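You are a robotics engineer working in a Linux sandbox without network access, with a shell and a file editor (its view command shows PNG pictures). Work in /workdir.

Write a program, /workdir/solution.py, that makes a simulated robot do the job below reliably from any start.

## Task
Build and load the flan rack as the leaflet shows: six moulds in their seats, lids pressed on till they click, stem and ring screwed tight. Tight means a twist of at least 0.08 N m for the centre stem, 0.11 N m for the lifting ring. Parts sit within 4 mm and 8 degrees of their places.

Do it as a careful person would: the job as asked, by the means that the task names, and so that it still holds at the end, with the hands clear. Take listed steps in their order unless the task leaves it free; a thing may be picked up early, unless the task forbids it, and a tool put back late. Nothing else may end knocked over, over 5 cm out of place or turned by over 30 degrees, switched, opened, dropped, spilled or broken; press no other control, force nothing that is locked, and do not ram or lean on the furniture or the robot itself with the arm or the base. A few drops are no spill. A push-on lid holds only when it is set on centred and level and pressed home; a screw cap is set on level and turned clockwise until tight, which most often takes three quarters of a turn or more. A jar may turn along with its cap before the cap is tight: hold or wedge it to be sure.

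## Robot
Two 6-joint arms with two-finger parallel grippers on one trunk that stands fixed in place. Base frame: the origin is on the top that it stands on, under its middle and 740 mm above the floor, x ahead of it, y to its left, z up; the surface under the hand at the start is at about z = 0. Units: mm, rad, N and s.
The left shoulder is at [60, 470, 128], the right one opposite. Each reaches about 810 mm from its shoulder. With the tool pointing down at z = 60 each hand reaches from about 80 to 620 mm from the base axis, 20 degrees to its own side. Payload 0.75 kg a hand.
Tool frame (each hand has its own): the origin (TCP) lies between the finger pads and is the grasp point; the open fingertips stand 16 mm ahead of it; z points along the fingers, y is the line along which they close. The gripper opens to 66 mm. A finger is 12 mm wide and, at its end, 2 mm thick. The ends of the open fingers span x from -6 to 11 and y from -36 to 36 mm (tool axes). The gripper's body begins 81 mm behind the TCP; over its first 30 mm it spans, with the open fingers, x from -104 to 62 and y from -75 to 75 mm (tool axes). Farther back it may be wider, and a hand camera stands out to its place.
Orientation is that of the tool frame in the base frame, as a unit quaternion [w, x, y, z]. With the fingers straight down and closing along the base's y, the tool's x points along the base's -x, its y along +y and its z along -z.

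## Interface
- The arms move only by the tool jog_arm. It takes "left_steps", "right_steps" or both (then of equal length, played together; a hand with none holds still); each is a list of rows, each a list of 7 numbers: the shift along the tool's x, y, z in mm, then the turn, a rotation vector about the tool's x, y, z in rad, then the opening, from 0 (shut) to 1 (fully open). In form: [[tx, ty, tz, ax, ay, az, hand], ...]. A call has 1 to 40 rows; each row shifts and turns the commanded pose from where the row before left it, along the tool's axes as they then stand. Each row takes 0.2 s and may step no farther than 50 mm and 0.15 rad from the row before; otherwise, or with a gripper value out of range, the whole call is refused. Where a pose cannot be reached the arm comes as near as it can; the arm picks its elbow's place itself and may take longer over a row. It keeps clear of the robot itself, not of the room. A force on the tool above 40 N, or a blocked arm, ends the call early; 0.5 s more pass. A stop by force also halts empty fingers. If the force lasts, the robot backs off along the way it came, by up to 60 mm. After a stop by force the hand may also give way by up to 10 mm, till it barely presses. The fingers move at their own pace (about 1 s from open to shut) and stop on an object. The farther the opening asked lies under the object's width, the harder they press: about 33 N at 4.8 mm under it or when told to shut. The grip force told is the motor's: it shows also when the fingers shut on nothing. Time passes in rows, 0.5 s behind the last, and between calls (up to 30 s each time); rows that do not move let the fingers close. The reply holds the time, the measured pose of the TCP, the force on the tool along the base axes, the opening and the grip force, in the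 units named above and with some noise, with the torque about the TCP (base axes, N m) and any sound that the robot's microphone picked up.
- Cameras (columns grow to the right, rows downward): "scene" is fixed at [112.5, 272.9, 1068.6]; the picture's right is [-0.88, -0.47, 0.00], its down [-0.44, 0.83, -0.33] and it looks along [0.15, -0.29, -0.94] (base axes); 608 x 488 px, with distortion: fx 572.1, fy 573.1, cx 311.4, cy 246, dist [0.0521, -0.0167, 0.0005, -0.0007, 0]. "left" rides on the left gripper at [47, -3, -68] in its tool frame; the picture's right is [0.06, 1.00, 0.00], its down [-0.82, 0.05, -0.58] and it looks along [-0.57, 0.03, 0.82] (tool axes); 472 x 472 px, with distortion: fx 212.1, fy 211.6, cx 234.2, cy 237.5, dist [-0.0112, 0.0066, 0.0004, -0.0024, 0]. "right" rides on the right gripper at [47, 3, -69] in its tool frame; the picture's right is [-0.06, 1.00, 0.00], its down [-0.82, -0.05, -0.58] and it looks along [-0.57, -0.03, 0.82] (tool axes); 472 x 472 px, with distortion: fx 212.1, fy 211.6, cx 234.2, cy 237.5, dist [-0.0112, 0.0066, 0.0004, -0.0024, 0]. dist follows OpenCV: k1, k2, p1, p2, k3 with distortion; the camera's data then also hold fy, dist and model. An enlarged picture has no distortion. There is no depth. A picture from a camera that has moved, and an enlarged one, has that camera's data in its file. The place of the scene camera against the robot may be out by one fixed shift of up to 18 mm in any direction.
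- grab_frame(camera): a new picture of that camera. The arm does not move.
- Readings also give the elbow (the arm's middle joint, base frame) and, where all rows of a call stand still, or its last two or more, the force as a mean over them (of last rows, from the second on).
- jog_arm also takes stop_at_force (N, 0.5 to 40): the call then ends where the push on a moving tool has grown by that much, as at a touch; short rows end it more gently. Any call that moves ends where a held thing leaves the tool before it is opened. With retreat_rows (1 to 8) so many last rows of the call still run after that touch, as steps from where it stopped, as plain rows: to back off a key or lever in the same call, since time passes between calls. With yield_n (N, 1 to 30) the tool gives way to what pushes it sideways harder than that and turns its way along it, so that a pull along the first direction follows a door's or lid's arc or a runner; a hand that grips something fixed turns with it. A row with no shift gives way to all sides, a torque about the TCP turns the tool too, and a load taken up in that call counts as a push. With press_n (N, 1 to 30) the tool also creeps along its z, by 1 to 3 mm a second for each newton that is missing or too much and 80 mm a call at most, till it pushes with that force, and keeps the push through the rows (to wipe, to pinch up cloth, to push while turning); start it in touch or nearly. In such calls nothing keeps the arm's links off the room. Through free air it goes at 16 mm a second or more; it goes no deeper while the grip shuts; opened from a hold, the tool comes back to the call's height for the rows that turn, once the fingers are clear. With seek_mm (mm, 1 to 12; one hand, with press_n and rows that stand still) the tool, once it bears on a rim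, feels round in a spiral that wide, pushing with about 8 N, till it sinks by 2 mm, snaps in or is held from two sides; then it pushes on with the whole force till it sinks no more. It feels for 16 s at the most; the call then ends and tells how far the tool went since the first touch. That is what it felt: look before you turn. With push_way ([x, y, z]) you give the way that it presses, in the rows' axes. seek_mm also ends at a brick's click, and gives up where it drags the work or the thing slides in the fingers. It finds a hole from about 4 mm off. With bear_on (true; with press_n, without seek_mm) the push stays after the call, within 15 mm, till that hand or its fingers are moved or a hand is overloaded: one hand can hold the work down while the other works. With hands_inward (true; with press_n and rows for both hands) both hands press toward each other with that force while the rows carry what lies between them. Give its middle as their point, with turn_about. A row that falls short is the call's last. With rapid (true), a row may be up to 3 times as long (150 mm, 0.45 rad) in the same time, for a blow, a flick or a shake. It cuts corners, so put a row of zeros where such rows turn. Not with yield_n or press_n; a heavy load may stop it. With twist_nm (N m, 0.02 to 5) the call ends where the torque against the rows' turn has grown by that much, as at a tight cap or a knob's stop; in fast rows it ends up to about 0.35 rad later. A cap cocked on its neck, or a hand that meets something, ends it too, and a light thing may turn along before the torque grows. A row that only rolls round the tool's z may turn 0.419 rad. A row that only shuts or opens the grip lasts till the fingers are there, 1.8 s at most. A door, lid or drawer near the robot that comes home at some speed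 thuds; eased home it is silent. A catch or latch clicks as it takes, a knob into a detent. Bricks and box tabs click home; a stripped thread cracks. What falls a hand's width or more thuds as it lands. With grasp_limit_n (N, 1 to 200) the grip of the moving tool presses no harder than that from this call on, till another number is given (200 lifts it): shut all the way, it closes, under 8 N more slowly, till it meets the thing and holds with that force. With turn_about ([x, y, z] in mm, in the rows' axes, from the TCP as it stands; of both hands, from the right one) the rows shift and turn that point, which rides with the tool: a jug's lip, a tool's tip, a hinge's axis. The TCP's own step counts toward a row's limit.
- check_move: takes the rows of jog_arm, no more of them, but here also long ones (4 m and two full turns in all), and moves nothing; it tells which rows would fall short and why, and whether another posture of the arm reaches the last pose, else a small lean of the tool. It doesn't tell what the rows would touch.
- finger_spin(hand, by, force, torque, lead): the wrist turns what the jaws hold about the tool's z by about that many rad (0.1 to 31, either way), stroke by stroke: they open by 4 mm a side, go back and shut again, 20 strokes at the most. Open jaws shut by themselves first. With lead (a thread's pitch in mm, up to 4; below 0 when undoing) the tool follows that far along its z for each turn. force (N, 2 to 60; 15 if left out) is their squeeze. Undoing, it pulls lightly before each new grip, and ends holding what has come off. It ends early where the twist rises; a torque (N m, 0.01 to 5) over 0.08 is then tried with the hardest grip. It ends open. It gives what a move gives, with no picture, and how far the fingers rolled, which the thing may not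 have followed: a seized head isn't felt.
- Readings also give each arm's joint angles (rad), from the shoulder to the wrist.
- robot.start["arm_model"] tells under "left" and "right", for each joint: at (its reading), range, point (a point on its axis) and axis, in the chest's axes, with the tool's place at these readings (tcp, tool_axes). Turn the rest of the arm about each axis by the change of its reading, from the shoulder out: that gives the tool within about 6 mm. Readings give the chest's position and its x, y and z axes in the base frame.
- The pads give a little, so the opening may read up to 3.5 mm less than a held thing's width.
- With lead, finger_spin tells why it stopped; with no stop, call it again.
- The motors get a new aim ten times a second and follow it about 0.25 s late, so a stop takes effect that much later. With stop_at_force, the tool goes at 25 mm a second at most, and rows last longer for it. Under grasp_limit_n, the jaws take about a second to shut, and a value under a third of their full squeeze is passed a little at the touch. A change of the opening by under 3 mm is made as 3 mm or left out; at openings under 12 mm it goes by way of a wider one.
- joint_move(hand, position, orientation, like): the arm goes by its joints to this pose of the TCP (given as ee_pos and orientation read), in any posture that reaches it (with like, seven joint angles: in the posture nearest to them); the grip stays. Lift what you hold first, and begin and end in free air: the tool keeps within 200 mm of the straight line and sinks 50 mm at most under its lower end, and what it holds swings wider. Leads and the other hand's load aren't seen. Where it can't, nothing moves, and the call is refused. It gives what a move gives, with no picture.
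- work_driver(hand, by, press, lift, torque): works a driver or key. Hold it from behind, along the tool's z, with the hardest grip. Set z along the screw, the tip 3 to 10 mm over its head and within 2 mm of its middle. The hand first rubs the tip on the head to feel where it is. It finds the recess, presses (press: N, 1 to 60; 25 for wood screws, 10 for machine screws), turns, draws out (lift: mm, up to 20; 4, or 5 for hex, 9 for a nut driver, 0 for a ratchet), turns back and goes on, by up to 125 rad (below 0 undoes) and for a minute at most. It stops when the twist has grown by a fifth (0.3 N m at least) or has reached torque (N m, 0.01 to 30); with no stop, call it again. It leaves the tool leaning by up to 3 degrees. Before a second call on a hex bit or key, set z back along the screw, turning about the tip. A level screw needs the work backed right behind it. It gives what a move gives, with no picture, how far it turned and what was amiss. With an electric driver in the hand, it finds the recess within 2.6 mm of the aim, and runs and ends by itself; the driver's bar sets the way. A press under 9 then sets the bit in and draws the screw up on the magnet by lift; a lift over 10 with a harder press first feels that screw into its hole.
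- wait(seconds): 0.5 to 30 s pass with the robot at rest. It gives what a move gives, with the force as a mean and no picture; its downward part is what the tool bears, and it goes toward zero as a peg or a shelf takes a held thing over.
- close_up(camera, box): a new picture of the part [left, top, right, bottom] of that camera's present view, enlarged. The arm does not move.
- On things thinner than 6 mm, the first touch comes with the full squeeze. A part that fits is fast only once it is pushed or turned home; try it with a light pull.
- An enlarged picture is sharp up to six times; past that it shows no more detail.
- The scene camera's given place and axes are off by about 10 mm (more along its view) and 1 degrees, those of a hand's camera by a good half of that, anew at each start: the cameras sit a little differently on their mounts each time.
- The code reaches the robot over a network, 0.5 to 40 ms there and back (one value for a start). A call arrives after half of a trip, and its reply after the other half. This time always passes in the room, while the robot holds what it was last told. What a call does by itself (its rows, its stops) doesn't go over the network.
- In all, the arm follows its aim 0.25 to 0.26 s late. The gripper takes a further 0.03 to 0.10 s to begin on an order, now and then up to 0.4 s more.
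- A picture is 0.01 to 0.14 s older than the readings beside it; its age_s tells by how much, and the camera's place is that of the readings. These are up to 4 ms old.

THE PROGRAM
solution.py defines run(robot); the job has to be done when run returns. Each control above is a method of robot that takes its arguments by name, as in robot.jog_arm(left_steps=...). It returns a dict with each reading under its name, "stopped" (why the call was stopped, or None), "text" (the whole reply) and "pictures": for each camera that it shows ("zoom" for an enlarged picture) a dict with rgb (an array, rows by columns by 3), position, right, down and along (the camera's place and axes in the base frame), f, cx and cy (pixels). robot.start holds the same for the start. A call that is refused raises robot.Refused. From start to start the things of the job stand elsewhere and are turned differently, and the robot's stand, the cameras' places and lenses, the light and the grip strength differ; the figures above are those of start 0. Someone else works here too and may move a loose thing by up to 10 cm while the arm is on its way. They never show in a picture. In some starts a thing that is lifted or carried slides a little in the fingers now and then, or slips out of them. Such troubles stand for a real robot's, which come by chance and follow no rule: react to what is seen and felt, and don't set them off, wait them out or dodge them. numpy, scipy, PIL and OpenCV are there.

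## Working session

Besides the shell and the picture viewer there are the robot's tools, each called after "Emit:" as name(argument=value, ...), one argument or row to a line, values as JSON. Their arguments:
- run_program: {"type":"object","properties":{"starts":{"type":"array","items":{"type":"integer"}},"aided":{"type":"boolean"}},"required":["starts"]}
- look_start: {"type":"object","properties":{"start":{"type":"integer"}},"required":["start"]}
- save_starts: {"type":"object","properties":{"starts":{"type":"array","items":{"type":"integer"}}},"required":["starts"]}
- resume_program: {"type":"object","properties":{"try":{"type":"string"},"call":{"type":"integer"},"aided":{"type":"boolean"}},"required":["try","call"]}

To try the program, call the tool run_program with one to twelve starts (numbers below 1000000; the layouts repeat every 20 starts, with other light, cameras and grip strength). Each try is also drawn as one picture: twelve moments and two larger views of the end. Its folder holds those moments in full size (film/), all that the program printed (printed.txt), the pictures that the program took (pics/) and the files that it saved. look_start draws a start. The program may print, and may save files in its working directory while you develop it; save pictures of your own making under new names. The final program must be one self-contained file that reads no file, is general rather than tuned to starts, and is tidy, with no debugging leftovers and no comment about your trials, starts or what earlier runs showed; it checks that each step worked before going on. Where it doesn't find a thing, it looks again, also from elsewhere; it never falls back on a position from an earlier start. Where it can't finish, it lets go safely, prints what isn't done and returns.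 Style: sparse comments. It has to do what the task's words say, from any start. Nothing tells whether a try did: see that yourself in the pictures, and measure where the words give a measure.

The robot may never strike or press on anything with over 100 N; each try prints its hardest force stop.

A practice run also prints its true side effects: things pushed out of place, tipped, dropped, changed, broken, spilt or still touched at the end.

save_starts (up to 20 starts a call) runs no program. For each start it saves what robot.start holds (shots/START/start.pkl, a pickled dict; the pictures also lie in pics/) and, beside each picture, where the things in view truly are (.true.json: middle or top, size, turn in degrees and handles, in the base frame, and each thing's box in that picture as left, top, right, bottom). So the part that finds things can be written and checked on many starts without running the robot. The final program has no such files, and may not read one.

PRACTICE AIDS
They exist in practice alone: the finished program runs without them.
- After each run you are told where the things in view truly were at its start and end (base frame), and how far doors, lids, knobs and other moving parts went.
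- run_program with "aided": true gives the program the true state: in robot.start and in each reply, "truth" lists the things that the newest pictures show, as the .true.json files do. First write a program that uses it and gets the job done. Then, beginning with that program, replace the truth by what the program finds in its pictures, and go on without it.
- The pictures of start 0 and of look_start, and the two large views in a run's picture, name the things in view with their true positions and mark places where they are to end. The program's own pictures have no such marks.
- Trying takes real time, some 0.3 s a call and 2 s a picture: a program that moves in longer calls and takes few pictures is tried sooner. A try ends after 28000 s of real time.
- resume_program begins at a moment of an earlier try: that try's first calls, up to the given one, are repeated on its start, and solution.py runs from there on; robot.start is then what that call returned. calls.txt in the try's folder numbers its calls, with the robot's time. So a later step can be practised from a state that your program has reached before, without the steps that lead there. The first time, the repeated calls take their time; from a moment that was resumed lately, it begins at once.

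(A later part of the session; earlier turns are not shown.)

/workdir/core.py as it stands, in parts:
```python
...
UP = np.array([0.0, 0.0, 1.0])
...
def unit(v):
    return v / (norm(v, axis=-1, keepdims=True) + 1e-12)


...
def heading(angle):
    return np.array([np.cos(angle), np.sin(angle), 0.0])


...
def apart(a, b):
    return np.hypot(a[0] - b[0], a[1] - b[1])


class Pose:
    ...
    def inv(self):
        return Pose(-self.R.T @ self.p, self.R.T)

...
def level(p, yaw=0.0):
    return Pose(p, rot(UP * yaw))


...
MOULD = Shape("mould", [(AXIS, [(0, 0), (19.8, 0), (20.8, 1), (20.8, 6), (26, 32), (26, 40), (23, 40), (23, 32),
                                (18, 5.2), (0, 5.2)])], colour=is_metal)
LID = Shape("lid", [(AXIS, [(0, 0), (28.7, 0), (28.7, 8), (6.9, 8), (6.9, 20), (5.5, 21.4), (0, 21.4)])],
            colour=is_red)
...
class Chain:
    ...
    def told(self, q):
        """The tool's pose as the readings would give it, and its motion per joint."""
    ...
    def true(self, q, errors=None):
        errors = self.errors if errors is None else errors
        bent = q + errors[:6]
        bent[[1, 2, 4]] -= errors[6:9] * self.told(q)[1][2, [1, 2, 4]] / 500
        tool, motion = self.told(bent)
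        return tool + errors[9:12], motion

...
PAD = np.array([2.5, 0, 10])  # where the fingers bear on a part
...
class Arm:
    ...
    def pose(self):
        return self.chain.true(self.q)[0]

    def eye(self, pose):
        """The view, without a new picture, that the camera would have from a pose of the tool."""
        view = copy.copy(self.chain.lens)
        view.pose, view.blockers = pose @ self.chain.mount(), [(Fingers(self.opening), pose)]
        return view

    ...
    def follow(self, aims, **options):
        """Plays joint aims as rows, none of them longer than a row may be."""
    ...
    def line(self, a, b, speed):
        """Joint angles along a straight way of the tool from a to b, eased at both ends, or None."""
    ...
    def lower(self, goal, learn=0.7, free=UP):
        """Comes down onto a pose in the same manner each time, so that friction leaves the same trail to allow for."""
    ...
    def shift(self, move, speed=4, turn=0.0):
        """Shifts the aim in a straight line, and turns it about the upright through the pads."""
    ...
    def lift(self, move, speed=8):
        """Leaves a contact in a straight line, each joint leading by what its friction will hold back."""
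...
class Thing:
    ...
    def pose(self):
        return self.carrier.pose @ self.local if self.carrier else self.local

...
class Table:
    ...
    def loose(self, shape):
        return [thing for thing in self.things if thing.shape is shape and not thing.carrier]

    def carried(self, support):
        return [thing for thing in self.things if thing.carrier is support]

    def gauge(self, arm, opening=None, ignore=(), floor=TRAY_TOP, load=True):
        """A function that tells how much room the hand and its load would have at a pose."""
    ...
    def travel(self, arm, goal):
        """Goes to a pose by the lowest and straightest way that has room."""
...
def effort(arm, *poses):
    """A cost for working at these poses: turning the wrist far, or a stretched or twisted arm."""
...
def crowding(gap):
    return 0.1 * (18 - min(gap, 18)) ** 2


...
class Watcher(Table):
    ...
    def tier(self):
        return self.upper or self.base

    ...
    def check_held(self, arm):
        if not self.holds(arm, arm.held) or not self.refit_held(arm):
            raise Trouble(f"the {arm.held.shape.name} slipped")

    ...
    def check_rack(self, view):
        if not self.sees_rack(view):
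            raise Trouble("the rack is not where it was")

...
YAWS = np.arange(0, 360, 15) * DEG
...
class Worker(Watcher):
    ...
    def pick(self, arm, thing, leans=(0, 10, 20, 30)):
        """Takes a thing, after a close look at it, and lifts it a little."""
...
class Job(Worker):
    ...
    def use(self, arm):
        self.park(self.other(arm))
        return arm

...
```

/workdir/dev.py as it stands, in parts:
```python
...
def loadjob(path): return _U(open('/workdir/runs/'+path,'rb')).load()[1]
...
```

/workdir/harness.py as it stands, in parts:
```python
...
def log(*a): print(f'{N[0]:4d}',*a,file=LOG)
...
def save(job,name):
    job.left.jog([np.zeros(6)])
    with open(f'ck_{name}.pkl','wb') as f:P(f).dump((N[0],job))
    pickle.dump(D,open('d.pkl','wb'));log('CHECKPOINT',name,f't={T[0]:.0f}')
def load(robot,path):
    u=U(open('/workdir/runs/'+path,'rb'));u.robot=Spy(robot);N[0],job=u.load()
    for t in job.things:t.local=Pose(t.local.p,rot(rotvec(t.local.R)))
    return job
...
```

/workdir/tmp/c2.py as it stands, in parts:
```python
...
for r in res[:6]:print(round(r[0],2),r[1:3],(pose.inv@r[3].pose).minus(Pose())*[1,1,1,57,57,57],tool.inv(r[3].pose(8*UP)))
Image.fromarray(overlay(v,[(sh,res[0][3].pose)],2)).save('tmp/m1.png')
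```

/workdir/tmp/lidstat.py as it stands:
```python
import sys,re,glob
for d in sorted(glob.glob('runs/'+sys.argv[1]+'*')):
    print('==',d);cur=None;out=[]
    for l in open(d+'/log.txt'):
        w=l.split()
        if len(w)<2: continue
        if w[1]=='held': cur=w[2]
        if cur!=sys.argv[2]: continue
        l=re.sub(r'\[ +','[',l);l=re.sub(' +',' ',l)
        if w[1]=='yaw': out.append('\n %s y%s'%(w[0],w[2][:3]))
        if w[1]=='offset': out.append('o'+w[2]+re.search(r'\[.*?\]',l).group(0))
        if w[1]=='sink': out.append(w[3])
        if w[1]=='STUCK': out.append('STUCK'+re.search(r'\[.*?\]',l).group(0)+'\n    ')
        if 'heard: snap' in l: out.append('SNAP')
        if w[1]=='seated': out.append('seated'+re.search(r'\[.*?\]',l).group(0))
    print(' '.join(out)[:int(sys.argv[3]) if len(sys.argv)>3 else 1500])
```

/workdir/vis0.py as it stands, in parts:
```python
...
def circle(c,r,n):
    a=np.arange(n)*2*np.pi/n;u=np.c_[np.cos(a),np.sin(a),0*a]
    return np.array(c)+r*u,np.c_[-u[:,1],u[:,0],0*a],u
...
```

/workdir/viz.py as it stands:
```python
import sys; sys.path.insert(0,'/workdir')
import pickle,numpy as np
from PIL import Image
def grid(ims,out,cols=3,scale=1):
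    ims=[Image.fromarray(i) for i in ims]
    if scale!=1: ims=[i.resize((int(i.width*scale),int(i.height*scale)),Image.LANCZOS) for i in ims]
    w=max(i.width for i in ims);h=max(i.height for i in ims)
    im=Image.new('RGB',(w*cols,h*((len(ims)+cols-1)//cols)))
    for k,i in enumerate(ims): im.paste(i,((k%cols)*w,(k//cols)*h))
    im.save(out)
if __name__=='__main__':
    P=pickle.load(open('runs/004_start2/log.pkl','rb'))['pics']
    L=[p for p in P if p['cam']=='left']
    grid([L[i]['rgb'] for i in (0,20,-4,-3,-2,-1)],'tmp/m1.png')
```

```bash
cd /workdir; cat > tmp/stiff2.py <<'E'
from dev import *
np.set_printoptions(precision=1,suppress=True,linewidth=220,floatmode='fixed')
run='024_start13'
job=loadjob(run+'/ck_lids.pkl');D=[d for d in pickle.load(open(f'runs/{run}/d.pkl','rb')) if d[0]=='right'];ch=job.right.chain
i0=[i for i,d in enumerate(D) if abs(d[3][2]-36.0)<.01][0]
i1=[i for i,d in enumerate(D) if np.allclose(d[3],[0.5,0.5,0.5],atol=0)] 
def show(a,b):
  for i in range(a,b):
    s,aim,q,F,M=D[i];J=ch.told(q)[1];tau=J[:3].T@np.array(F)/1000+J[3:].T@np.array(M)
    print(i,'p',ch.true(q)[0](PAD),'aim',ch.true(aim)[0](PAD)-ch.true(q)[0](PAD),'dq',((q-D[i-1][2])*1000).round(0).astype(int),'e',((aim-q)*1000).round(0).astype(int),'tau',tau,'F',np.array(F))
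show(i0-78,i0-56);print();show(i0-15,i0+1)
E
python3 -m tmp.stiff2 | sed -E 's/\[ +/[/g; s/ +/ /g'
```

```text
116 p [216.7 -315.1 57.4] aim [0.7 1.1 5.5] dq [-6 -93 -57 4 148 -12] e [11 -11 -11 -13 18 31] tau [0.2 0.9 1.0 0.2 -0.1 0.0] F [-0.6 0.8 -4.3]
117 p [262.8 -4.9 104.6] aim [-1.0 1.5 -2.2] dq [366 849 -1332 21 476 867] e [2 4 1 2 -6 14] tau [-0.2 1.3 2.9 -0.1 1.9 -0.1] F [-3.5 -9.1 -2.3]
118 p [259.3 -3.9 90.5] aim [-0.5 -4.4 -5.9] dq [7 0 47 0 -52 34] e [-3 1 18 0 -2 6] tau [-0.0 -1.0 -0.9 -0.0 -0.2 -0.1] F [0.8 1.5 2.0]
119 p [260.9 -2.7 73.9] aim [-0.3 -5.2 -5.9] dq [-3 16 29 2 -48 -13] e [-6 -2 23 5 -6 1] tau [0.3 -0.9 -0.9 0.1 -0.2 0.0] F [0.1 1.7 1.8]
120 p [260.0 -3.1 72.8] aim [0.9 -5.2 -4.8] dq [0 0 4 3 -1 -2] e [-8 -4 23 5 -8 0] tau [-0.0 -1.2 -0.7 -0.0 0.1 0.0] F [-0.1 -0.1 2.5]
121 p [262.0 -3.8 72.3] aim [-0.1 -4.6 -3.6] dq [-6 -1 3 4 -4 -6] e [-4 -5 21 2 -6 6] tau [0.1 -1.5 -1.3 0.0 -0.4 0.1] F [0.6 2.1 2.7]
122 p [261.9 -4.1 72.5] aim [-0.5 -3.8 -2.7] dq [-1 0 0 2 2 -1] e [-2 -6 20 -1 -7 10] tau [0.2 -0.7 -1.2 0.1 -0.6 0.0] F [1.0 3.4 1.1]
123 p [262.3 -3.2 75.2] aim [-1.3 -4.1 -4.4] dq [1 0 -9 -3 6 2] e [-1 -8 28 -1 -13 12] tau [-0.5 -1.0 -1.4 -0.2 -0.7 0.0] F [2.5 3.1 1.7]
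124 p [262.9 -2.0 70.7] aim [-1.9 -5.4 -8.7] dq [0 2 12 -1 -22 1] e [-1 -2 33 1 -15 10] tau [-0.3 -3.4 -2.3 -0.1 -0.2 -0.0] F [1.3 1.3 6.8]
125 p [263.2 -1.0 69.4] aim [-2.2 -6.4 -11.7] dq [-1 -1 6 3 -13 -2] e [0 3 35 -3 -15 12] tau [-0.4 -5.9 -3.9 0.1 -0.4 0.0] F [1.7 2.1 11.5]
126 p [263.6 -1.0 69.2] aim [-2.6 -6.4 -14.6] dq [0 -2 5 -2 -7 2] e [0 8 35 -1 -16 9] tau [-0.4 -6.9 -4.6 -0.0 -0.5 -0.0] F [2.0 2.4 13.4]
127 p [263.6 -1.0 69.2] aim [-2.6 -6.4 -17.6] dq [0 -2 4 0 -4 0] e [0 13 36 0 -20 8] tau [-0.5 -7.9 -5.0 -0.0 -0.3 -0.0] F [1.7 1.6 15.5]
128 p [263.7 -1.1 69.3] aim [-1.1 -4.1 -4.1] dq [0 0 0 0 0 0] e [-1 -7 25 0 -11 11] tau [0.2 -3.4 -3.4 0.2 -1.2 -0.0] F [2.3 5.7 6.1]
129 p [264.2 -0.7 86.5] aim [0.6 -0.2 12.2] dq [0 -7 -46 -1 58 -1] e [-1 -30 11 0 -8 17] tau [-0.1 2.0 1.2 -0.1 0.0 -0.1] F [0.1 -0.4 -4.0]
130 p [259.9 -3.2 69.3] aim [0.6 -4.6 -0.3] dq [39 -60 165 -85 -181 -13] e [-5 -11 19 3 -5 10] tau [0.4 -1.0 -1.9 0.1 -1.0 0.0] F [1.4 5.1 1.7]
131 p [261.2 -3.6 71.0] aim [0.4 -4.1 0.6] dq [-4 -2 -2 4 2 2] e [-4 -11 17 0 -3 8] tau [0.0 -0.9 -2.2 -0.1 -1.3 0.0] F [2.6 6.2 1.4]
132 p [262.1 -2.0 70.4] aim [-0.4 -5.8 -4.2] dq [-1 2 0 0 -9 0] e [-3 -8 27 -1 -9 9] tau [0.2 -2.0 -2.1 -0.0 -0.6 0.0] F [1.1 3.6 4.1]
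133 p [262.2 -1.4 70.0] aim [-0.6 -6.4 -8.5] dq [1 0 2 -2 -6 2] e [-4 -3 33 1 -16 7] tau [-0.2 -4.8 -3.6 -0.2 -0.4 -0.0] F [1.8 2.9 9.9]
134 p [262.3 -2.3 69.7] aim [0.2 -3.3 0.3] dq [0 -1 3 -1 0 -2] e [-4 -9 15 2 -4 11] tau [0.2 -0.4 -0.1 0.2 0.1 0.0] F [-0.8 -0.7 0.7]
135 p [262.7 -2.5 88.1] aim [1.6 0.5 14.0] dq [0 -16 -36 -1 53 -2] e [-4 -26 -2 4 1 2] tau [0.2 1.7 1.1 0.1 0.0 0.1] F [-0.5 0.0 -3.5]
136 p [263.3 -4.1 79.2] aim [-3.3 -4.0 -6.0] dq [6 -26 79 -23 -94 21] e [1 -4 27 4 -12 9] tau [-0.6 -1.5 -1.9 -0.3 -0.8 -0.0] F [2.8 3.4 2.8]
137 p [263.2 -4.6 76.2] aim [-5.7 -3.2 -6.9] dq [-2 2 7 4 -8 2] e [7 -2 25 2 -10 7] tau [0.1 -1.2 -1.1 -0.0 -0.3 0.0] F [0.5 1.7 2.3]

179 p [254.7 -7.9 76.8] aim [-9.4 -4.0 -7.9] dq [-3 0 3 1 1 -6] e [14 3 18 5 8 -2] tau [-1.3 -1.8 -3.1 -0.5 -1.2 0.2] F [5.1 6.1 3.5]
180 p [255.6 -9.0 73.5] aim [-10.3 -2.8 -10.5] dq [-2 1 12 -4 -14 6] e [16 10 15 6 6 -2] tau [-1.6 -2.4 -3.6 -0.6 -1.2 0.1] F [5.9 6.3 4.8]
181 p [255.8 -9.1 72.7] aim [-10.5 -2.7 -12.8] dq [0 0 3 -3 -4 0] e [16 14 16 7 2 0] tau [-0.6 -3.6 -3.7 -0.5 -0.9 0.0] F [3.0 4.6 7.4]
182 p [256.1 -9.1 72.3] aim [-10.9 -2.7 -15.4] dq [0 0 2 -2 -4 -2] e [16 18 19 7 -2 6] tau [-0.5 -5.2 -4.2 -0.8 -0.7 -0.1] F [2.3 2.9 11.0]
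183 p [256.2 -8.8 72.3] aim [-10.9 -3.1 -18.3] dq [1 -2 4 -3 -7 4] e [16 24 19 9 -3 5] tau [-0.4 -6.3 -4.8 -0.8 -0.6 -0.1] F [1.8 2.3 13.4]
184 p [256.5 -8.3 72.4] aim [-11.2 -3.5 -21.5] dq [2 -1 3 -7 -6 6] e [14 29 20 14 -6 2] tau [-0.5 -7.4 -5.1 -0.9 -0.4 -0.1] F [1.6 1.2 15.9]
185 p [256.2 -7.7 72.3] aim [-10.9 -4.1 -24.3] dq [1 0 2 -2 -4 -1] e [13 33 23 14 -9 6] tau [-0.2 -8.1 -5.1 -0.9 -0.2 -0.2] F [0.2 -0.2 17.2]
186 p [256.2 -6.9 72.5] aim [-10.9 -5.0 -27.5] dq [1 -1 2 -3 -6 2] e [12 38 25 15 -11 7] tau [-0.7 -9.0 -5.3 -1.2 0.1 -0.2] F [0.7 -1.9 19.3]
187 p [256.7 -5.7 72.1] aim [-11.4 -6.1 -30.1] dq [1 0 4 -6 -12 3] e [11 43 25 19 -8 7] tau [-1.0 -11.2 -6.9 -1.5 -0.2 -0.3] F [1.5 -1.6 23.7]
188 p [257.0 -5.5 72.2] aim [-11.7 -6.3 -33.2] dq [0 -1 3 -5 -5 3] e [11 48 26 21 -11 7] tau [-0.9 -11.4 -6.7 -1.5 0.0 -0.3] F [0.8 -3.0 24.3]
189 p [257.3 -5.4 72.2] aim [-12.0 -6.5 -36.2] dq [1 0 1 -5 -2 2] e [10 53 28 24 -16 8] tau [-0.6 -12.8 -7.6 -1.4 -0.1 -0.2] F [0.1 -2.5 27.0]
190 p [257.7 -4.7 71.9] aim [-12.4 -7.2 -38.9] dq [1 1 0 -5 -4 9] e [9 56 31 28 -20 2] tau [-0.9 -14.5 -7.8 -1.6 0.5 -0.2] F [-0.9 -5.9 30.8]
191 p [258.2 -4.1 71.5] aim [-12.9 -7.7 -41.6] dq [-1 -1 5 -3 -11 1] e [10 62 29 29 -17 4] tau [-1.1 -14.3 -7.8 -1.6 0.4 -0.2] F [0.0 -5.5 30.6]
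192 p [258.8 -3.5 70.7] aim [-13.6 -8.4 -43.7] dq [-1 1 3 -2 -9 1] e [11 66 30 28 -16 6] tau [-0.6 -13.3 -7.4 -1.5 0.2 -0.2] F [-0.7 -4.5 28.2]
193 p [259.6 -2.9 70.6] aim [-14.4 -9.0 -46.6] dq [-1 0 2 -3 -7 1] e [12 71 31 29 -16 9] tau [-0.9 -15.9 -8.1 -1.8 0.6 -0.3] F [-1.6 -8.2 33.7]
194 p [259.9 -2.5 70.9] aim [-14.6 -9.4 -49.9] dq [1 0 0 -6 -2 4] e [10 76 34 33 -22 8] tau [-0.9 -17.0 -8.3 -1.8 0.9 -0.3] F [-2.4 -9.9 36.0]
```

```bash
cd /workdir; cat > tmp/stiff3.py <<'E'
from dev import *
np.set_printoptions(precision=2,suppress=True,linewidth=220)
for run in ('024_start13','024_start7','024_start1','024_start0','024_start10','024_start18'):
    job=loadjob(run+'/ck_moulds.pkl');D=[d for d in pickle.load(open(f'runs/{run}/d.pkl','rb'))]
    for side in ('right','left'):
        ch=getattr(job,side).chain;S=[d for d in D if d[0]==side];seqs=[];cur=[]
        for a,b in zip(S,S[1:]):
            pa,pb=ch.told(a[1])[0],ch.told(b[1])[0]
            if abs(pb.p[2]-pa.p[2]+3)<.3 and apart(pa.p,pb.p)<.5: cur.append(b)
            else:
                if len(cur)>=3: seqs.append(cur)
                cur=[]
        X=[];Y=[]
        for c in seqs:
            E=np.array([d[1]-d[2] for d in c]);Tq=np.array([ch.told(d[2])[1][:3].T@np.array(d[3])/1000+ch.told(d[2])[1][3:].T@np.array(d[4]) for d in c])
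            X.append(E-E.mean(0));Y.append(Tq-Tq.mean(0))
        if X:
            X,Y=np.vstack(X),np.vstack(Y);K=-(X*Y).sum(0)/(X*X).sum(0);print(run,side,len(X),'K',K,'rev',-(Y*Y).sum(0)/(X*Y).sum(0),'sdE',X.std(0)*1000)
E
python3 -m tmp.stiff3 | sed -E 's/\[ +/[/g; s/ +/ /g'; cat solution.py
```

```text
024_start13 right 59 K [-26.74 209.55 236.68 47.59 65.29 13.11] rev [-750.92 226.72 337.09 57.82 155.38 52.67] sdE [1.64 13.51 4.59 4.81 4.84 2.24]
024_start7 right 52 K [88.63 231.94 173.86 57.6 73.73 8.12] rev [1329.68 244.39 236.2 120.66 117.13 32.41] sdE [0.89 13.48 7.17 1.81 5.23 2.56]
024_start1 right 41 K [-85.87 243.97 219.14 77.02 74.11 11.9 ] rev [-5904.07 264.21 487.8 313.14 92.62 33.91] sdE [0.47 11.68 3.91 0.69 7.75 1.51]
024_start0 right 37 K [-65.4 190.4 168.44 36.03 91.88 0.79] rev [-2416.49 207.2 333.3 162.45 156.31 787.91] sdE [0.43 8.16 2.82 1.21 3.02 0.91]
024_start10 right 16 K [-166.6 240.05 159.29 29. 79.11 2.72] rev [-1771.41 262.62 240.17 385.37 106.82 278.24] sdE [0.43 7.72 3.66 1.02 5.27 0.9 ]
024_start18 right 27 K [-33.53 251.85 179.08 36.45 75.72 -1.17] rev [-4342.91 267.83 298.34 446.46 89.92 -898.88] sdE [0.66 10.62 4.79 0.99 7.34 0.82]
import sys; sys.path.insert(0,'/workdir')
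from harness import *
@guarded
def run(robot):
    play(Job(Spy(robot)),None,None)
```

```bash
cd /workdir; cat > solution.py <<'E'
import sys; sys.path.insert(0,'/workdir')
from harness import *
@guarded
def run(robot):
    import os
    job=load(robot,'024_start%s/ck_moulds.pkl'%os.getcwd().split('start')[-1]);arm=job.use(job.right)
    thing=job.loose(LID)[0];job.pick(arm,thing);R=[];rng=np.random.default_rng(0);seat=Pose(35.5*UP)
    def dip(d,rows=4):
        r=-arm.chain.true(arm.q)[1][2,1]
        return arm.follow([arm.aim+np.array([0,d/r*s,0,0,0,0]) for s in np.linspace(0,1,rows+1)[1:]])
    for m,support in enumerate([t for t in job.carried(job.base) if t.shape is MOULD]):
        room=job.gauge(arm,36,floor=0,load=False)
        tool=lambda h: support.pose@seat@level(h*UP,yaw)@thing.local.inv
        off=lambda:(support.pose@seat).inv(thing.pose.p)@support.pose.R.T
        def look():
            job.check_held(arm);job.check_rack(arm.look(job.tier.cloud))
        costs={}
        for yaw in YAWS:
            poses=[tool(0),tool(25),tool(40)];costs[yaw]=effort(arm,*poses)+crowding(min(map(room,poses)))
        yaw=min(costs,key=costs.get)
        job.travel(arm,tool(40));look();arm.lower(tool(26),1);look();arm.lower(tool(26))
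        for k in range(2):
            arm.lower(tool(26));o=off();q=arm.q
            for i in range(5):
                dip(2,1);log('AIR dip',off()-o,(arm.q-q)*1000)
        for k in range(4):
            arm.lower(tool(26));o=off();q=arm.q;dip(8);log('AIR dip8',off()-o,(arm.q-q)*1000)
            arm.lower(tool(26));o=off();q=arm.q;arm.shift(-5*UP,speed=2.5);log('AIR shift5',off()-o,(arm.q-q)*1000)
        arm.lower(tool(9));look()
        for k in range(36):
            if k%12==11: arm.lower(tool(9));look()
            b=heading(k*2.4)*2.8*np.sqrt((k*7%36+.5)/36)
            arm.lower(tool(8.5)+b);o=off()
            r=dip(o[2]+3.5);e=off();log('TRY',m,o,e,r['right_ft_force'])
            R.append((m,o,e,r['right_ft_force'],arm.eye(arm.pose).pose.p-thing.pose.p,thing.local.axis))
        arm.lift(40*UP)
        pickle.dump(R,open('R.pkl','wb'))
E
```

```text
(no output)
```

Emit:
resume_program(
  try="024_start1",
  call=264,
)

```text
start 1: the program ran to its end; ended at 1099 s after 370 calls; force stops 0; side effects: fl lid1 is still touched; picture: runs/025_start1/film.png
truly, at the start (base frame, mm): footed flan rack middle [228.0, 24.0, 15.0], turned 170.0 degrees; pillar middle [225.0, 228.0, 47.0], turned -91.0 degrees; pillar middle [315.0, 228.0, 47.0], turned -91.0 degrees; pillar middle [405.0, 227.0, 47.0], turned -91.0 degrees; upper flan rack middle [424.0, -6.0, 20.0], turned -90.0 degrees; flan mould middle [222.0, 403.0, 28.0], turned -91.0 degrees; flan mould middle [221.0, 315.0, 28.0], turned -91.0 degrees; flan mould middle [317.0, 403.0, 28.0], turned -91.0 degrees; flan mould middle [316.0, 315.0, 28.0], turned -91.0 degrees; flan mould middle [412.0, 402.0, 28.0], turned -91.0 degrees; flan mould middle [411.0, 314.0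, 28.0], turned -91.0 degrees; stem sleeve middle [315.0, -195.0, 9.0], turned 171.0 degrees; mould lid middle [253.0, -325.0, 19.0], turned -95.0 degrees; mould lid middle [246.0, -415.0, 19.0], turned -95.0 degrees; mould lid middle [348.0, -333.0, 19.0], turned -95.0 degrees; mould lid middle [340.0, -422.0, 19.0], turned -95.0 degrees
truly, at the end (base frame, mm): footed flan rack middle [225.0, 6.0, 15.0], turned -148.0 degrees; pillar middle [225.0, 228.0, 47.0], turned -91.0 degrees; pillar middle [315.0, 227.0, 47.0], turned -91.0 degrees; pillar middle [405.0, 227.0, 47.0], turned -91.0 degrees; upper flan rack middle [424.0, -6.0, 20.0], turned -90.0 degrees; flan mould middle [222.0, 403.0, 28.0], turned -91.0 degrees; flan mould middle [200.0, 45.0, 36.0], turned -116.0 degrees; flan mould middle [317.0, 402.0, 28.0], turned -91.0 degrees; flan mould middle [203.0, -37.0, 36.0], turned 3.0 degrees; flan mould middle [412.0, 402.0, 28.0], turned -91.0 degrees; flan mould middle [271.0, 7.0, 36.0], turned -11.0 degrees; stem sleeve middle [315.0, -195.0, 9.0], turned 171.0 degrees; mould lid middle [253.0, -325.0, 19.0], turned -95.0 degrees; mould lid middle [201.0, -33.0, 104.0], turned -19.0 degrees; mould lid middle [347.0, -333.0, 19.0], turned -95.0 degrees; mould lid middle [340.0, -423.0, 19.0], turned -95.0 degrees
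```

```bash
cd /workdir; grep AIR runs/025_start1/log.txt | sed -E 's/\[ +/[/g; s/ +/ /g' | cut -c1-90; grep -E "held|refit base" runs/025_start1/log.txt | sed -E 's/\[ +/[/g; s/ +/ /g' | cut -c1-130
```

```text
 283 AIR dip [0.1 0.0 -1.6] [0.2 -0.8 6.8 -1.0 -7.6 0.2]
 284 AIR dip [-0.4 -1.7 -1.5] [0.4 -1.8 8.4 -1.4 -0.8 0.4]
 285 AIR dip [-0.5 -1.8 -1.3] [0.0 -0.5 5.5 -0.4 2.2 1.4]
 286 AIR dip [-0.3 -1.6 -0.8] [0.3 -1.5 5.6 -1.3 1.6 1.7]
 287 AIR dip [0.3 0.8 -0.7] [0.7 0.2 1.8 -1.9 -5.7 0.8]
 289 AIR dip [0.5 -1.2 -2.5] [-0.5 -0.2 8.8 -2.4 -4.7 -0.5]
 290 AIR dip [0.9 -0.9 -2.6] [-0.5 -0.1 8.8 -3.5 -6.6 -0.5]
 291 AIR dip [1.1 -2.2 -2.6] [-2.1 0.9 7.2 -2.1 -0.0 0.7]
 292 AIR dip [1.3 -1.5 -5.0] [-2.1 0.1 16.6 -2.4 -12.9 0.6]
 293 AIR dip [0.9 -3.9 -7.1] [-2.3 5.0 15.1 -3.3 -1.8 0.5]
 295 AIR dip8 [-0.5 -3.0 -2.2] [-0.3 2.0 4.2 -0.9 8.2 -1.6]
 297 AIR shift5 [-0.4 -0.4 -4.5] [-0.3 2.5 10.6 1.9 -10.0 -0.5]
 299 AIR dip8 [-0.5 -0.9 -0.6] [-0.4 -0.6 3.1 1.9 1.0 -0.5]
 301 AIR shift5 [-0.4 -1.0 -5.5] [-0.6 0.3 18.0 1.9 -14.9 -2.3]
 303 AIR dip8 [0.4 -1.1 -1.3] [-0.6 1.7 1.5 -1.5 2.0 -0.5]
 305 AIR shift5 [0.4 0.2 -2.7] [-1.2 1.0 7.2 1.6 -9.4 -1.4]
 307 AIR dip8 [-0.4 -1.4 -5.6] [-0.3 3.9 11.8 0.6 -6.8 -0.4]
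 309 AIR shift5 [0.2 0.9 -2.6] [0.3 0.2 8.2 -0.3 -12.8 0.2]
 403 AIR dip [0.2 0.3 0.0] [-0.6 0.3 -0.5 1.4 -1.2 -0.7]
 404 AIR dip [0.1 -0.5 -0.4] [-1.2 -0.1 1.6 1.3 0.1 -1.3]
 405 AIR dip [0.4 -0.2 -2.1] [-2.0 3.6 0.7 2.6 -1.3 -2.2]
 406 AIR dip [1.0 0.6 -2.9] [-1.3 5.3 0.3 0.0 -5.8 0.4]
 407 AIR dip [1.4 -0.5 -5.6] [-1.0 9.8 1.4 -4.4 -4.3 -0.8]
 409 AIR dip [-0.0 0.0 -1.3] [0.0 0.4 3.7 0.0 -4.2 -0.1]
 410 AIR dip [-0.1 -1.7 -1.7] [-1.1 1.9 2.5 -0.2 3.9 -1.1]
 411 AIR dip [-0.1 -0.9 -2.2] [-0.6 2.3 3.3 -0.1 -0.4 -0.6]
 412 AIR dip [0.2 -0.5 -3.4] [-0.8 4.9 2.8 -0.2 -2.5 -0.9]
 413 AIR dip [-0.0 -1.9 -7.8] [-1.4 4.0 19.2 -0.2 -14.9 -1.8]
 415 AIR dip8 [-0.4 -1.0 -4.8] [0.5 1.3 13.9 -1.4 -11.1 0.3]
 417 AIR shift5 [0.1 0.2 -5.0] [-0.6 1.6 13.9 1.5 -17.1 0.7]
 419 AIR dip8 [1.2 0.4 -3.4] [-1.1 6.9 -0.9 -1.6 -4.7 -1.1]
 421 AIR shift5 [-0.3 -0.1 -4.1] [0.4 0.7 12.4 0.0 -13.3 0.1]
 423 AIR dip8 [-1.2 -2.6 -3.8] [-1.1 0.1 12.6 2.3 -1.3 -10.3]
 425 AIR shift5 [-0.3 -0.6 -5.9] [0.0 -0.5 20.7 0.1 -20.3 2.0]
 427 AIR dip8 [0.7 -0.6 -1.4] [0.7 -0.4 5.3 -5.6 -5.0 1.0]
 429 AIR shift5 [-0.3 -0.2 -4.3] [0.3 0.1 14.3 0.1 -14.6 2.5]
 523 AIR dip [-0.0 0.6 -2.7] [0.4 4.6 2.5 -0.1 -7.2 0.5]
 524 AIR dip [-1.2 -1.7 -6.3] [-0.5 10.9 4.0 4.1 0.7 -3.7]
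 525 AIR dip [-0.8 -1.2 -7.5] [0.4 14.1 3.8 1.1 -2.3 -1.7]
 526 AIR dip [-0.6 -0.7 -9.0] [0.3 17.4 3.9 1.1 -5.8 -1.7]
 527 AIR dip [-1.4 -3.0 -11.9] [-0.2 23.4 3.7 2.2 3.9 -2.7]
 529 AIR dip [-0.1 -0.4 -1.6] [-0.1 0.4 5.1 -0.0 -5.5 -0.0]
 530 AIR dip [-0.1 -0.9 -4.2] [-0.3 3.7 8.9 -0.1 -9.7 0.7]
 531 AIR dip [-0.9 -2.8 -7.5] [0.0 10.6 9.2 -0.5 -2.7 1.2]
 532 AIR dip [-0.8 -2.3 -10.1] [0.2 16.7 8.6 -0.6 -5.6 1.4]
 533 AIR dip [-0.7 -2.2 -11.2] [0.0 18.4 9.9 -0.6 -8.5 1.3]
 535 AIR dip8 [-0.3 -1.0 -5.7] [-0.6 9.5 4.8 1.2 -4.5 -1.0]
 537 AIR shift5 [-0.4 -0.4 -5.8] [-0.2 5.6 11.7 1.4 -15.8 -0.6]
 539 AIR dip8 [-0.0 -1.3 -5.6] [-1.4 11.0 2.0 1.2 -0.2 -1.7]
 541 AIR shift5 [1.0 1.1 -4.0] [-0.8 7.6 2.6 -1.4 -11.7 -0.3]
 543 AIR dip8 [-1.1 -3.9 -12.3] [-0.8 22.7 6.1 0.6 3.7 -0.8]
 545 AIR shift5 [-0.3 -0.6 -5.1] [0.2 3.4 12.7 -0.1 -16.0 0.3]
 547 AIR dip8 [-0.5 -1.1 -8.4] [1.0 11.9 10.7 -1.9 -12.6 1.7]
 549 AIR shift5 [0.6 -0.0 -3.9] [-0.8 2.0 11.0 -1.4 -17.1 -0.2]
 274 held lid 0.65/174 pad [2.0 -0.1 10.7] axis [0.5 0.2] moved [0.0 -0.2 0.5] [0.2 -0.3 0.1] open 12.6
 276 held lid 0.56/177 pad [2.1 -0.2 10.6] axis [0.3 -0.1] moved [0.2 0.0 -0.1] [-0.3 0.2 -0.2] open 12.6
 279 held lid 0.57/176 pad [2.1 -0.2 10.5] axis [0.3 -0.2] moved [0.0 0.0 -0.1] [-0.1 0.0 -0.2] open 12.6
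 311 held lid 0.55/176 pad [2.1 -0.2 10.6] axis [0.3 -0.3] moved [-0.0 0.0 0.0] [-0.1 -0.0 -0.1] open 12.6
 336 held lid 0.57/172 pad [2.1 -0.1 9.9] axis [2.5 -0.7] moved [-0.6 0.1 -0.7] [-0.4 -2.2 0.0] open 12.6
 363 held lid 0.58/176 pad [2.1 -0.2 9.8] axis [0.2 -0.4] moved [0.7 -0.1 -0.1] [0.3 2.4 -0.2] open 12.6
 390 held lid 0.58/174 pad [2.1 -0.1 9.3] axis [1.7 -0.1] moved [-0.5 -0.0 -0.5] [0.2 -1.6 0.1] open 12.6
 396 held lid 0.55/176 pad [2.1 -0.1 9.3] axis [0.5 0.2] moved [0.4 -0.0 -0.1] [0.3 1.2 -0.0] open 12.6
 399 held lid 0.60/176 pad [2.1 -0.1 9.3] axis [0.6 0.3] moved [-0.0 -0.1 0.1] [0.2 -0.0 -0.1] open 12.6
 431 held lid 0.60/176 pad [2.2 -0.1 9.2] axis [0.5 0.1] moved [0.1 0.1 -0.1] [-0.2 0.1 -0.1] open 12.6
 456 held lid 0.56/178 pad [2.1 -0.1 9.0] axis [-2.6 -0.1] moved [0.8 0.1 -0.3] [-0.2 3.1 -0.2] open 12.6
 483 held lid 0.54/179 pad [2.1 -0.1 8.5] axis [-4.7 0.2] moved [0.7 -0.1 -0.5] [0.3 2.1 -0.2] open 12.6
 510 held lid 0.56/180 pad [2.0 -0.1 8.5] axis [-6.6 0.3] moved [0.4 -0.0 -0.1] [0.1 1.9 -0.1] open 12.6
 516 held lid 0.47/181 pad [2.1 -0.1 8.2] axis [-6.9 0.1] moved [0.2 0.1 -0.3] [-0.2 0.3 -0.1] open 12.6
 519 held lid 0.50/181 pad [2.1 -0.1 8.2] axis [-6.9 0.0] moved [-0.0 0.0 -0.1] [-0.1 -0.1 -0.0] open 12.6
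 551 held lid 0.49/182 pad [2.1 -0.1 8.1] axis [-6.8 0.0] moved [-0.0 0.0 -0.0] [-0.0 -0.1 -0.1] open 12.6
 576 held lid 0.50/183 pad [2.1 -0.1 8.0] axis [-6.4 -0.3] moved [-0.1 0.1 -0.2] [-0.3 -0.4 0.1] open 12.6
 603 held lid 0.52/183 pad [2.1 -0.1 7.8] axis [-5.4 -0.1] moved [-0.3 -0.1 -0.1] [0.2 -1.1 -0.1] open 12.6
 630 held lid 0.53/182 pad [2.1 -0.1 7.7] axis [-4.5 -0.3] moved [-0.3 0.1 -0.1] [-0.2 -0.8 0.0] open 12.6
```

```bash
cd /workdir; cat > tmp/capt.py <<'E'
from dev import *
import sys
R=pickle.load(open(f'runs/{sys.argv[1]}/R.pkl','rb'));ims=[]
for m in range(3):
    im=np.full((400,400,3),255,np.uint8)
    for k in range(-4,5):
        cv2.line(im,(200+k*45,0),(200+k*45,400),(220,220,220) if k else (120,120,120));cv2.line(im,(0,200+k*45),(400,200+k*45),(220,220,220) if k else (120,120,120))
    for i,(mm,o,e,F,eye,ax) in enumerate(r for r in R if r[0]==m):
        P=lambda v:(int(200+v[0]*45),int(200-v[1]*45))
        c=(0,160,0) if e[2]<3 else (255,0,0) if e[2]>4 else (230,160,0)
        cv2.line(im,P(o),P(e),c);cv2.circle(im,P(o),4,c,-1);cv2.putText(im,f'{e[2]:.1f}',P(o+[.1,0,0]),0,.4,c)
    cv2.arrowedLine(im,(30,30),tuple(int(v) for v in 30+unit(eye[:2])*[25,-25]),(0,0,255));ims.append(im)
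    print(m,np.array([r[3][2] for r in R if r[0]==m]).round(0))
Image.fromarray(np.hstack(ims)).save('tmp/m1.png')
E
python3 -m tmp.capt 025_start1
```

```text
0 [ 5.  2.  6.  8.  6.  5. 11.  9.  4.  4.  8.  6.  3.  0.  4.  4.  3.  5. -0.  3.  2.  1.  1.  2.  3.  4.  5.  3.  6.  4.  6.  2.  1.  7.  4.  8.]
1 [4. 4. 5. 8. 5. 2. 6. 0. 8. 7. 4. 7. 3. 4. 5. 6. 8. 5. 2. 5. 0. 6. 5. 6. 7. 3. 5. 6. 2. 5. 4. 3. 4. 2. 8. 4.]
2 [ 7. 10.  8. 10.  8. 13. 12.  6.  8. 13. 10. 12.  8. 10. 10. 11. 14.  8. 12. 12.  9. 10.  9.  6. 13. 11.  7. 11.  9. 11. 13. 14. 11. 11. 13. 12.]
```

View /workdir/tmp/m1.png

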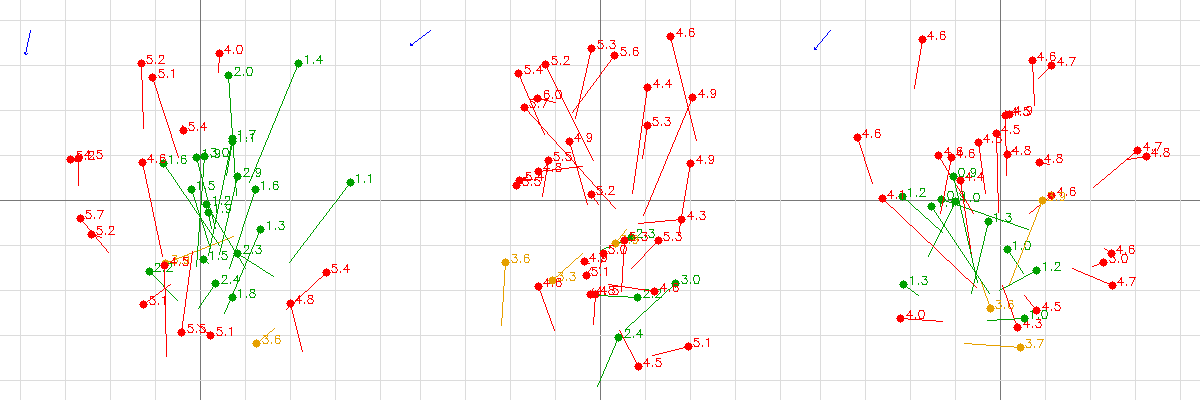

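```bash
cd /workdir; python3 tmp/lidstat.py 023 pillar 700; python3 tmp/lidstat.py 024 pillar 1500
```

```text
== runs/023_start0

 352 y195 o0[-0.4 -0.7 17.5] 7.9 0.5 seated[0.5 0.5 -1.0] 
 371 y255 o0[0.3 0.5 17.4] 8.1 0.4 seated[-0.3 0.3 -1.2] 
 391 y285 o2[-0.1 0.4 19.9] 12.2 1.4 0.3 seated[-0.2 0.2 -1.5]
== runs/023_start1

 350 y195 o1[-0.9 0.2 17.5] 8.3 0.9 seated[0.6 0.6 -0.7] 
 370 y270 o1[0.5 0.6 16.7] 9.0 -0.4 seated[-0.4 -0.2 -0.7] 
 390 y14. o0[0.0 -0.3 20.6] 15.3 0.2 seated[-0.0 0.7 -0.7]
== runs/023_start13

 352 y195 o0[-0.1 -0.7 18.4] 7.8 1.2 seated[0.3 0.8 -0.8] 
 371 y255 o0[0.1 0.5 18.2] 8.0 0.8 seated[-0.7 0.4 -1.7] 
 391 y285 o1[-0.6 -0.5 20.5] 12.1 4.3 0.2 seated[-0.2 0.2 -0.8]
== runs/023_start5

 351 y195 o1[0.3 0.1 17.1] 7.6 0.5 seated[0.8 0.6 -0.9] 
 372 y255 o2[-0.1 -0.1 20.6] 13.7 4.2 1.0 seated[-0.7 0.0 -1.8] 
 394 y300 o4[-0.8 -0.1 19.7] 12.8 12.7 o1[0.2 0.1 19.5] 12.5 12.2 o1[-0.3 0.2 18.8] 12.3 12.0 
 425 y300 o0[0.2 0.8 15.6] 8.6 1.0 seated[-0.8 -0.4 -0.7]
== runs/024_start0

 356 y195 o0[-0.1 -0.3 19.5] 13.0 1.8 0.9 seated[0.0 1.6 -2.8] 
 378 y255 o3[0.6 0.2 17.7] 11.3 1.6 -1.1 seated[-1.3 0.5 -1.8] 
 403 y165 o1[-0.2 0.3 17.8] 11.8 2.5 2.3 seated[-1.7 0.1 4.4] 
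 433 y165 o0[-0.5 0.0 18.9] 9.4 1.9 1.9 seated[-0.8 0.9 0.7]
== runs/024_start1

 483 y330 o3[0.7 -0.7 16.3] 6.6 1.0 seated[0.5 -0.1 0.4] 
 507 y255 o2[-0.5 0.6 18.8] 11.0 3.6 3.1 seated[0.3 0.2 0.0] 
 531 y0.0 
 535 y0.0 2.9 3.0 
 555 y0.0 3.0 3.3 2.9 
 576 y0.0 3.8 3.7 3.3 2.7 
 598 y0.0 3.1 3.2 3.2 2.7 
 620 y0.0
== runs/024_start10

 357 y195 o0[-0.4 -0.4 19.6] 18.7 STUCK[-5.8 -1.2 18.7]
     o2[-0.1 0.1 17.7] 8.7 4.2 4.0 3.8 STUCK[-4.3 -3.3 3.8]
     o1[0.4 -0.0 17.9] 8.4 4.5 4.0 3.7 STUCK[-3.2 -3.1 3.7]
     o0[0.7 0.3 17.2] 15.5 STUCK[-4.7 -3.6 15.5]
     o0[0.4 -0.3 18.2] 15.5 STUCK[-1.8 -6.1 15.5]
     o0[0.5 -0.1 17.6] 9.6 2.5 2.5 seated[0.8 0.3 5.7] 
 423 y195 o1[-0.3 0.6 19.0] 18.3 STUCK[-4.2 -0.1 18.3]
     o0[0.0 0.3 17.9] 18.1 STUCK[-2.0 -1.2 18.1]
     o1[-0.2 -0.9 18.6] 18.3 STUCK[-1.1 -3.0 18.3]
     o1[0.2 -0.6 18.4] 17.6 STUCK[-5.5 -2.4 17.6]
     o0[-0.4 -0.3 18.6] 18.0 STUCK[-7.2 -4.0 18.0]
     o0[0.5 -0.1 15.8] 5.6 5.3 4.5 STUCK[-3.8 0.5 4.5]
     2.1 1.7
== runs/024_start13

 472 y195 o0[0.1 -0.6 16.3] 7.3 0.5 seated[0.8 0.3 -0.7] 
 493 y255 o0[0.0 -0.4 17.2] 9.4 -0.2 seated[-0.2 0.3 -1.0] 
 515 y119 o0[0.1 0.4 18.4] 13.3 5.0 2.3 2.3 seated[-0.9 -1.2 3.0]
== runs/024_start18

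 402 y330 o0[0.5 0.1 18.2] 8.0 2.9 2.8 seated[-0.5 -0.3 1.5] 
 424 y255 o0[0.7 0.0 18.9] 7.9 0.7 seated[2.3 1.2 0.7] 
 445 y330 o2[0.5 -0.1 18.2] 7.1 0.7 seated[-2.0 2.4 0.3] 
 475 y330 o1[0.3 0.2 17.0] 13.8 13.2 STUCK[-4.7 -3.7 13.2]
     o1[-0.4 -0.2 19.4] 13.2 12.6 STUCK[-5.0 -3.0 12.6]
     o0[-0.7 0.3 18.9] 14.1 7.0 -0.3 seated[-1.3 1.5 0.2]
== runs/024_start7

 352 y195 o1[-0.4 0.2 19.4] 9.0 5.3 5.1 4.9 STUCK[0.1 2.0 4.9]
     o3[-0.7 -0.3 17.1] 10.0 3.1 3.1 seated[1.2 -0.4 3.4] 
 387 y225 o0[0.6 0.2 17.3] 14.1 7.1 3.5 3.5 3.5 3.5 STUCK[-0.6 1.6 3.5]
     o2[0.2 0.3 17.5] 6.7 4.2 4.2 4.2 STUCK[-0.8 0.4 4.2]
     o2[-0.4 0.6 20.6] 18.1 STUCK[-1.0 4.1 18.1]
     o0[0.1 0.7 16.8] 8.4 4.0 4.1 4.0 STUCK[-0.4 0.5 4.0]
     o1[0.1 -0.5 17.9] 17.7 STUCK[2.0 3.2 17.7]
     o1[0.6 -0.1 16.3] 7.2 4.4 4.4 4.4 STUCK[-1.1 0.8 4.4]
     
 451 y225 o0[-0.0 -0.1 15.3] 5.5 3.7 3.8 3.7 3.7 STUCK[-0.2 1.2 3.7]
     o1[-0.2 -0.1 19.4] 10.5 3.1 3.0 seated[-1.0 0.1 3.0] 
 485 y150 o0[0.2 -0.2 18.9] 13.3 1.1 seated[0.1 0.2 0.4]
```

```bash
cd /workdir; python3 tmp/lidstat.py 024 mould 700;  python3 tmp/lidstat.py 024 upper 900; python3 tmp/lidstat.py 024 sleeve 400; python3 tmp/lidstat.py 024 stem 300; python3 tmp/lidstat.py 024 ring 300
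```

```text
== runs/024_start0

 203 y270 o0[-1.1 0.0 8.7] 3.6 3.4 2.9 seated[-0.8 0.1 0.6] 
 225 y14. o2[-0.0 -0.6 8.4] 1.2 seated[0.4 0.5 0.9] 
 247 y105 o0[0.4 0.1 8.7] 3.9 1.1 seated[-0.4 1.0 0.6] 
 659 y195 o0[-0.2 0.5 11.5] 1.2 seated[-0.2 -0.4 1.2] 
 679 y300 o0[0.2 0.0 9.8] 1.8 0.4 seated[0.7 0.8 0.8] 
 700 y119 o0[-0.7 -0.3 8.6] 3.7 3.5 3.2 3.1 seated[-0.3 0.8 1.1]
== runs/024_start1

 205 y270 o0[0.5 -1.1 9.5] 1.6 0.7 seated[-1.1 -0.2 0.6] 
 226 y29. o1[-1.2 -0.3 9.9] 0.5 seated[-0.3 -0.3 0.6] 
 247 y29. o2[1.0 1.1 6.1] 3.6 0.7 seated[1.4 0.4 0.6]
== runs/024_start10

 201 y270 o0[0.0 -0.5 8.5] 3.4 0.2 seated[-0.7 -0.3 0.8] 
 222 y0.0 o0[0.3 -0.2 8.4] 0.8 seated[0.1 0.4 1.0] 
 242 y29. o0[-0.3 0.6 9.2] 0.5 seated[-0.4 1.1 0.9]
== runs/024_start13

 208 y270 o1[-0.1 -0.0 8.4] 0.5 seated[0.0 0.4 0.8] 
 229 y345 o0[0.2 -0.3 7.7] 0.9 seated[-0.1 0.0 0.8] 
 249 y59. o0[0.7 -0.2 7.8] 1.7 0.6 seated[1.0 1.2 0.5] 
 762 y29. o0[-0.5 -0.1 9.5] 1.0 seated[0.5 -0.3 0.6] 
 783 y90. o2[0.3 1.3 9.8] 1.0 seated[1.2 -0.2 1.1] 
 805 y195 o1[0.1 0.5 9.2] 0.8 seated[0.8 -0.0 1.1]
== runs/024_start18

 200 y255 o0[0.8 -0.4 8.5] 3.8 3.7 2.7 seated[0.2 -1.0 0.8] 
 222 y14. o1[0.2 -0.2 7.4] 1.8 0.9 seated[0.2 0.8 1.0] 
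 244 y14. o1[-0.7 0.4 8.6] 1.1 seated[-1.0 0.1 1.0]
== runs/024_start7

 209 y239 o0[-0.2 -0.9 8.1] 1.1 seated[-0.2 -0.7 0.7] 
 229 y270 o0[0.3 -0.7 7.8] 1.1 seated[-0.3 -0.7 0.9] 
 250 y225 o0[-0.4 0.1 9.3] 0.8 seated[-0.5 0.3 0.8] 
 701 y239 o0[-0.2 1.0 11.0] 1.4 1.1 seated[-0.4 0.4 1.0] 
 722 y315 o0[0.0 -0.3 6.1] 1.4 1.3 seated[0.8 0.4 1.2] 
 743 y75. o2[-0.0 0.5 7.9] 3.1 1.6 1.8 seated[-0.1 1.2 1.1]
== runs/024_start0

 459 y119 o1[0.1 0.5 62.1] 44.7 44.7 44.4 STUCK[1.3 0.9 57.4]
     o0[0.4 0.4 63.3] 44.6 44.4 44.4 STUCK[0.9 1.1 57.4]
     o6[0.6 0.0 68.6] 55.5 52.0 25.1 24.5 -2.7 1.6 0.1 seated[-0.8 0.5 -0.7]
== runs/024_start1

== runs/024_start10

== runs/024_start13

 543 y119 o1[-0.1 -0.5 61.1] 40.8 31.3 22.1 15.4 6.9 3.0 1.5 -1.4 9.5 STUCK[0.7 -1.0 9.0]
     o5[0.4 -0.0 62.3] 40.9 31.7 24.4 13.6 3.3 0.3 3.0 1.4 1.2 seated[-0.4 -0.2 1.1]
== runs/024_start18

 517 y239 
 585 y0.0 o6[-0.9 -0.1 56.7] 43.9 43.7 STUCK[-0.2 -0.1 56.7]
     o6[-0.9 -0.1 61.5] 44.0 43.9 42.5 STUCK[0.8 -0.9 55.5]
     o4[0.3 0.3 64.0] 51.1 51.0 STUCK[-0.3 1.2 64.0]
     o4[-0.7 -0.5 63.5] 42.8 34.9 34.2 31.1 25.0 -7.1 2.1 -0.1 seated[-3.2 -0.4 8.1]
== runs/024_start7

 510 y239 o0[0.0 -0.2 66.7] 44.3 37.2 28.9 21.8 14.8 5.8 -0.3 2.0 1.3 seated[0.4 -0.7 1.1]
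== runs/024_start0

 507 y225 o0[-0.1 -0.3 38.2] 34.3 25.0 17.1 7.6 2.2 2.1 seated[-0.9 0.0 2.8]
== runs/024_start1

== runs/024_start10

== runs/024_start13

 597 y225 o1[-0.4 -0.3 37.4] 34.4 29.9 20.6 8.4 2.7 2.2 seated[-1.6 1.7 3.1]
== runs/024_start18

== runs/024_start7

 538 y345 o1[-0.5 -0.4 40.5] 34.0 27.0 17.8 8.7 2.3 2.3 seated[-0.6 -0.2 2.6]
== runs/024_start0

 116 y345 o1[0.1 0.8 13.3] 6.4 1.6 -0.9 seated[-0.3 0.0 -1.3]
== runs/024_start1

 119 y345 o1[-0.6 0.0 9.3] 3.5 0.4 seated[-0.4 0.2 -0.6]
== runs/024_start10

 120 y330 o0[0.1 -0.1 10.9] 2.4 -1.2 seated[-0.8 -0.1 -0.6]
== runs/024_start13

 117 y330 o1[0.8 0.1 12.3] 3.0 -1.2 seated[-0.1 -0.1 -1.0]
== runs/024_start18

 113 y345 o1[-0.2 0.5 11.9] 1.5 -1.1 seated[-0.2 0.0 -0.4]
== runs/024_start7

 119 y225 o3[-0.2 0.5 11.7] 6.5 1.8 -1.5 seated[0.4 0.3 -0.6]
== runs/024_start0

 533 y300 o1[-0.1 0.6 11.5] 7.7 1.9 1.9 seated[-0.5 -0.6 0.4]
== runs/024_start1

== runs/024_start10

== runs/024_start13

 626 y285 o1[-0.5 0.4 11.6] 3.0 0.6 seated[-0.8 0.3 0.4]
== runs/024_start18

== runs/024_start7

 566 y180 o2[-0.6 -0.6 12.7] 3.4 0.6 seated[-0.1 0.0 0.3]
```

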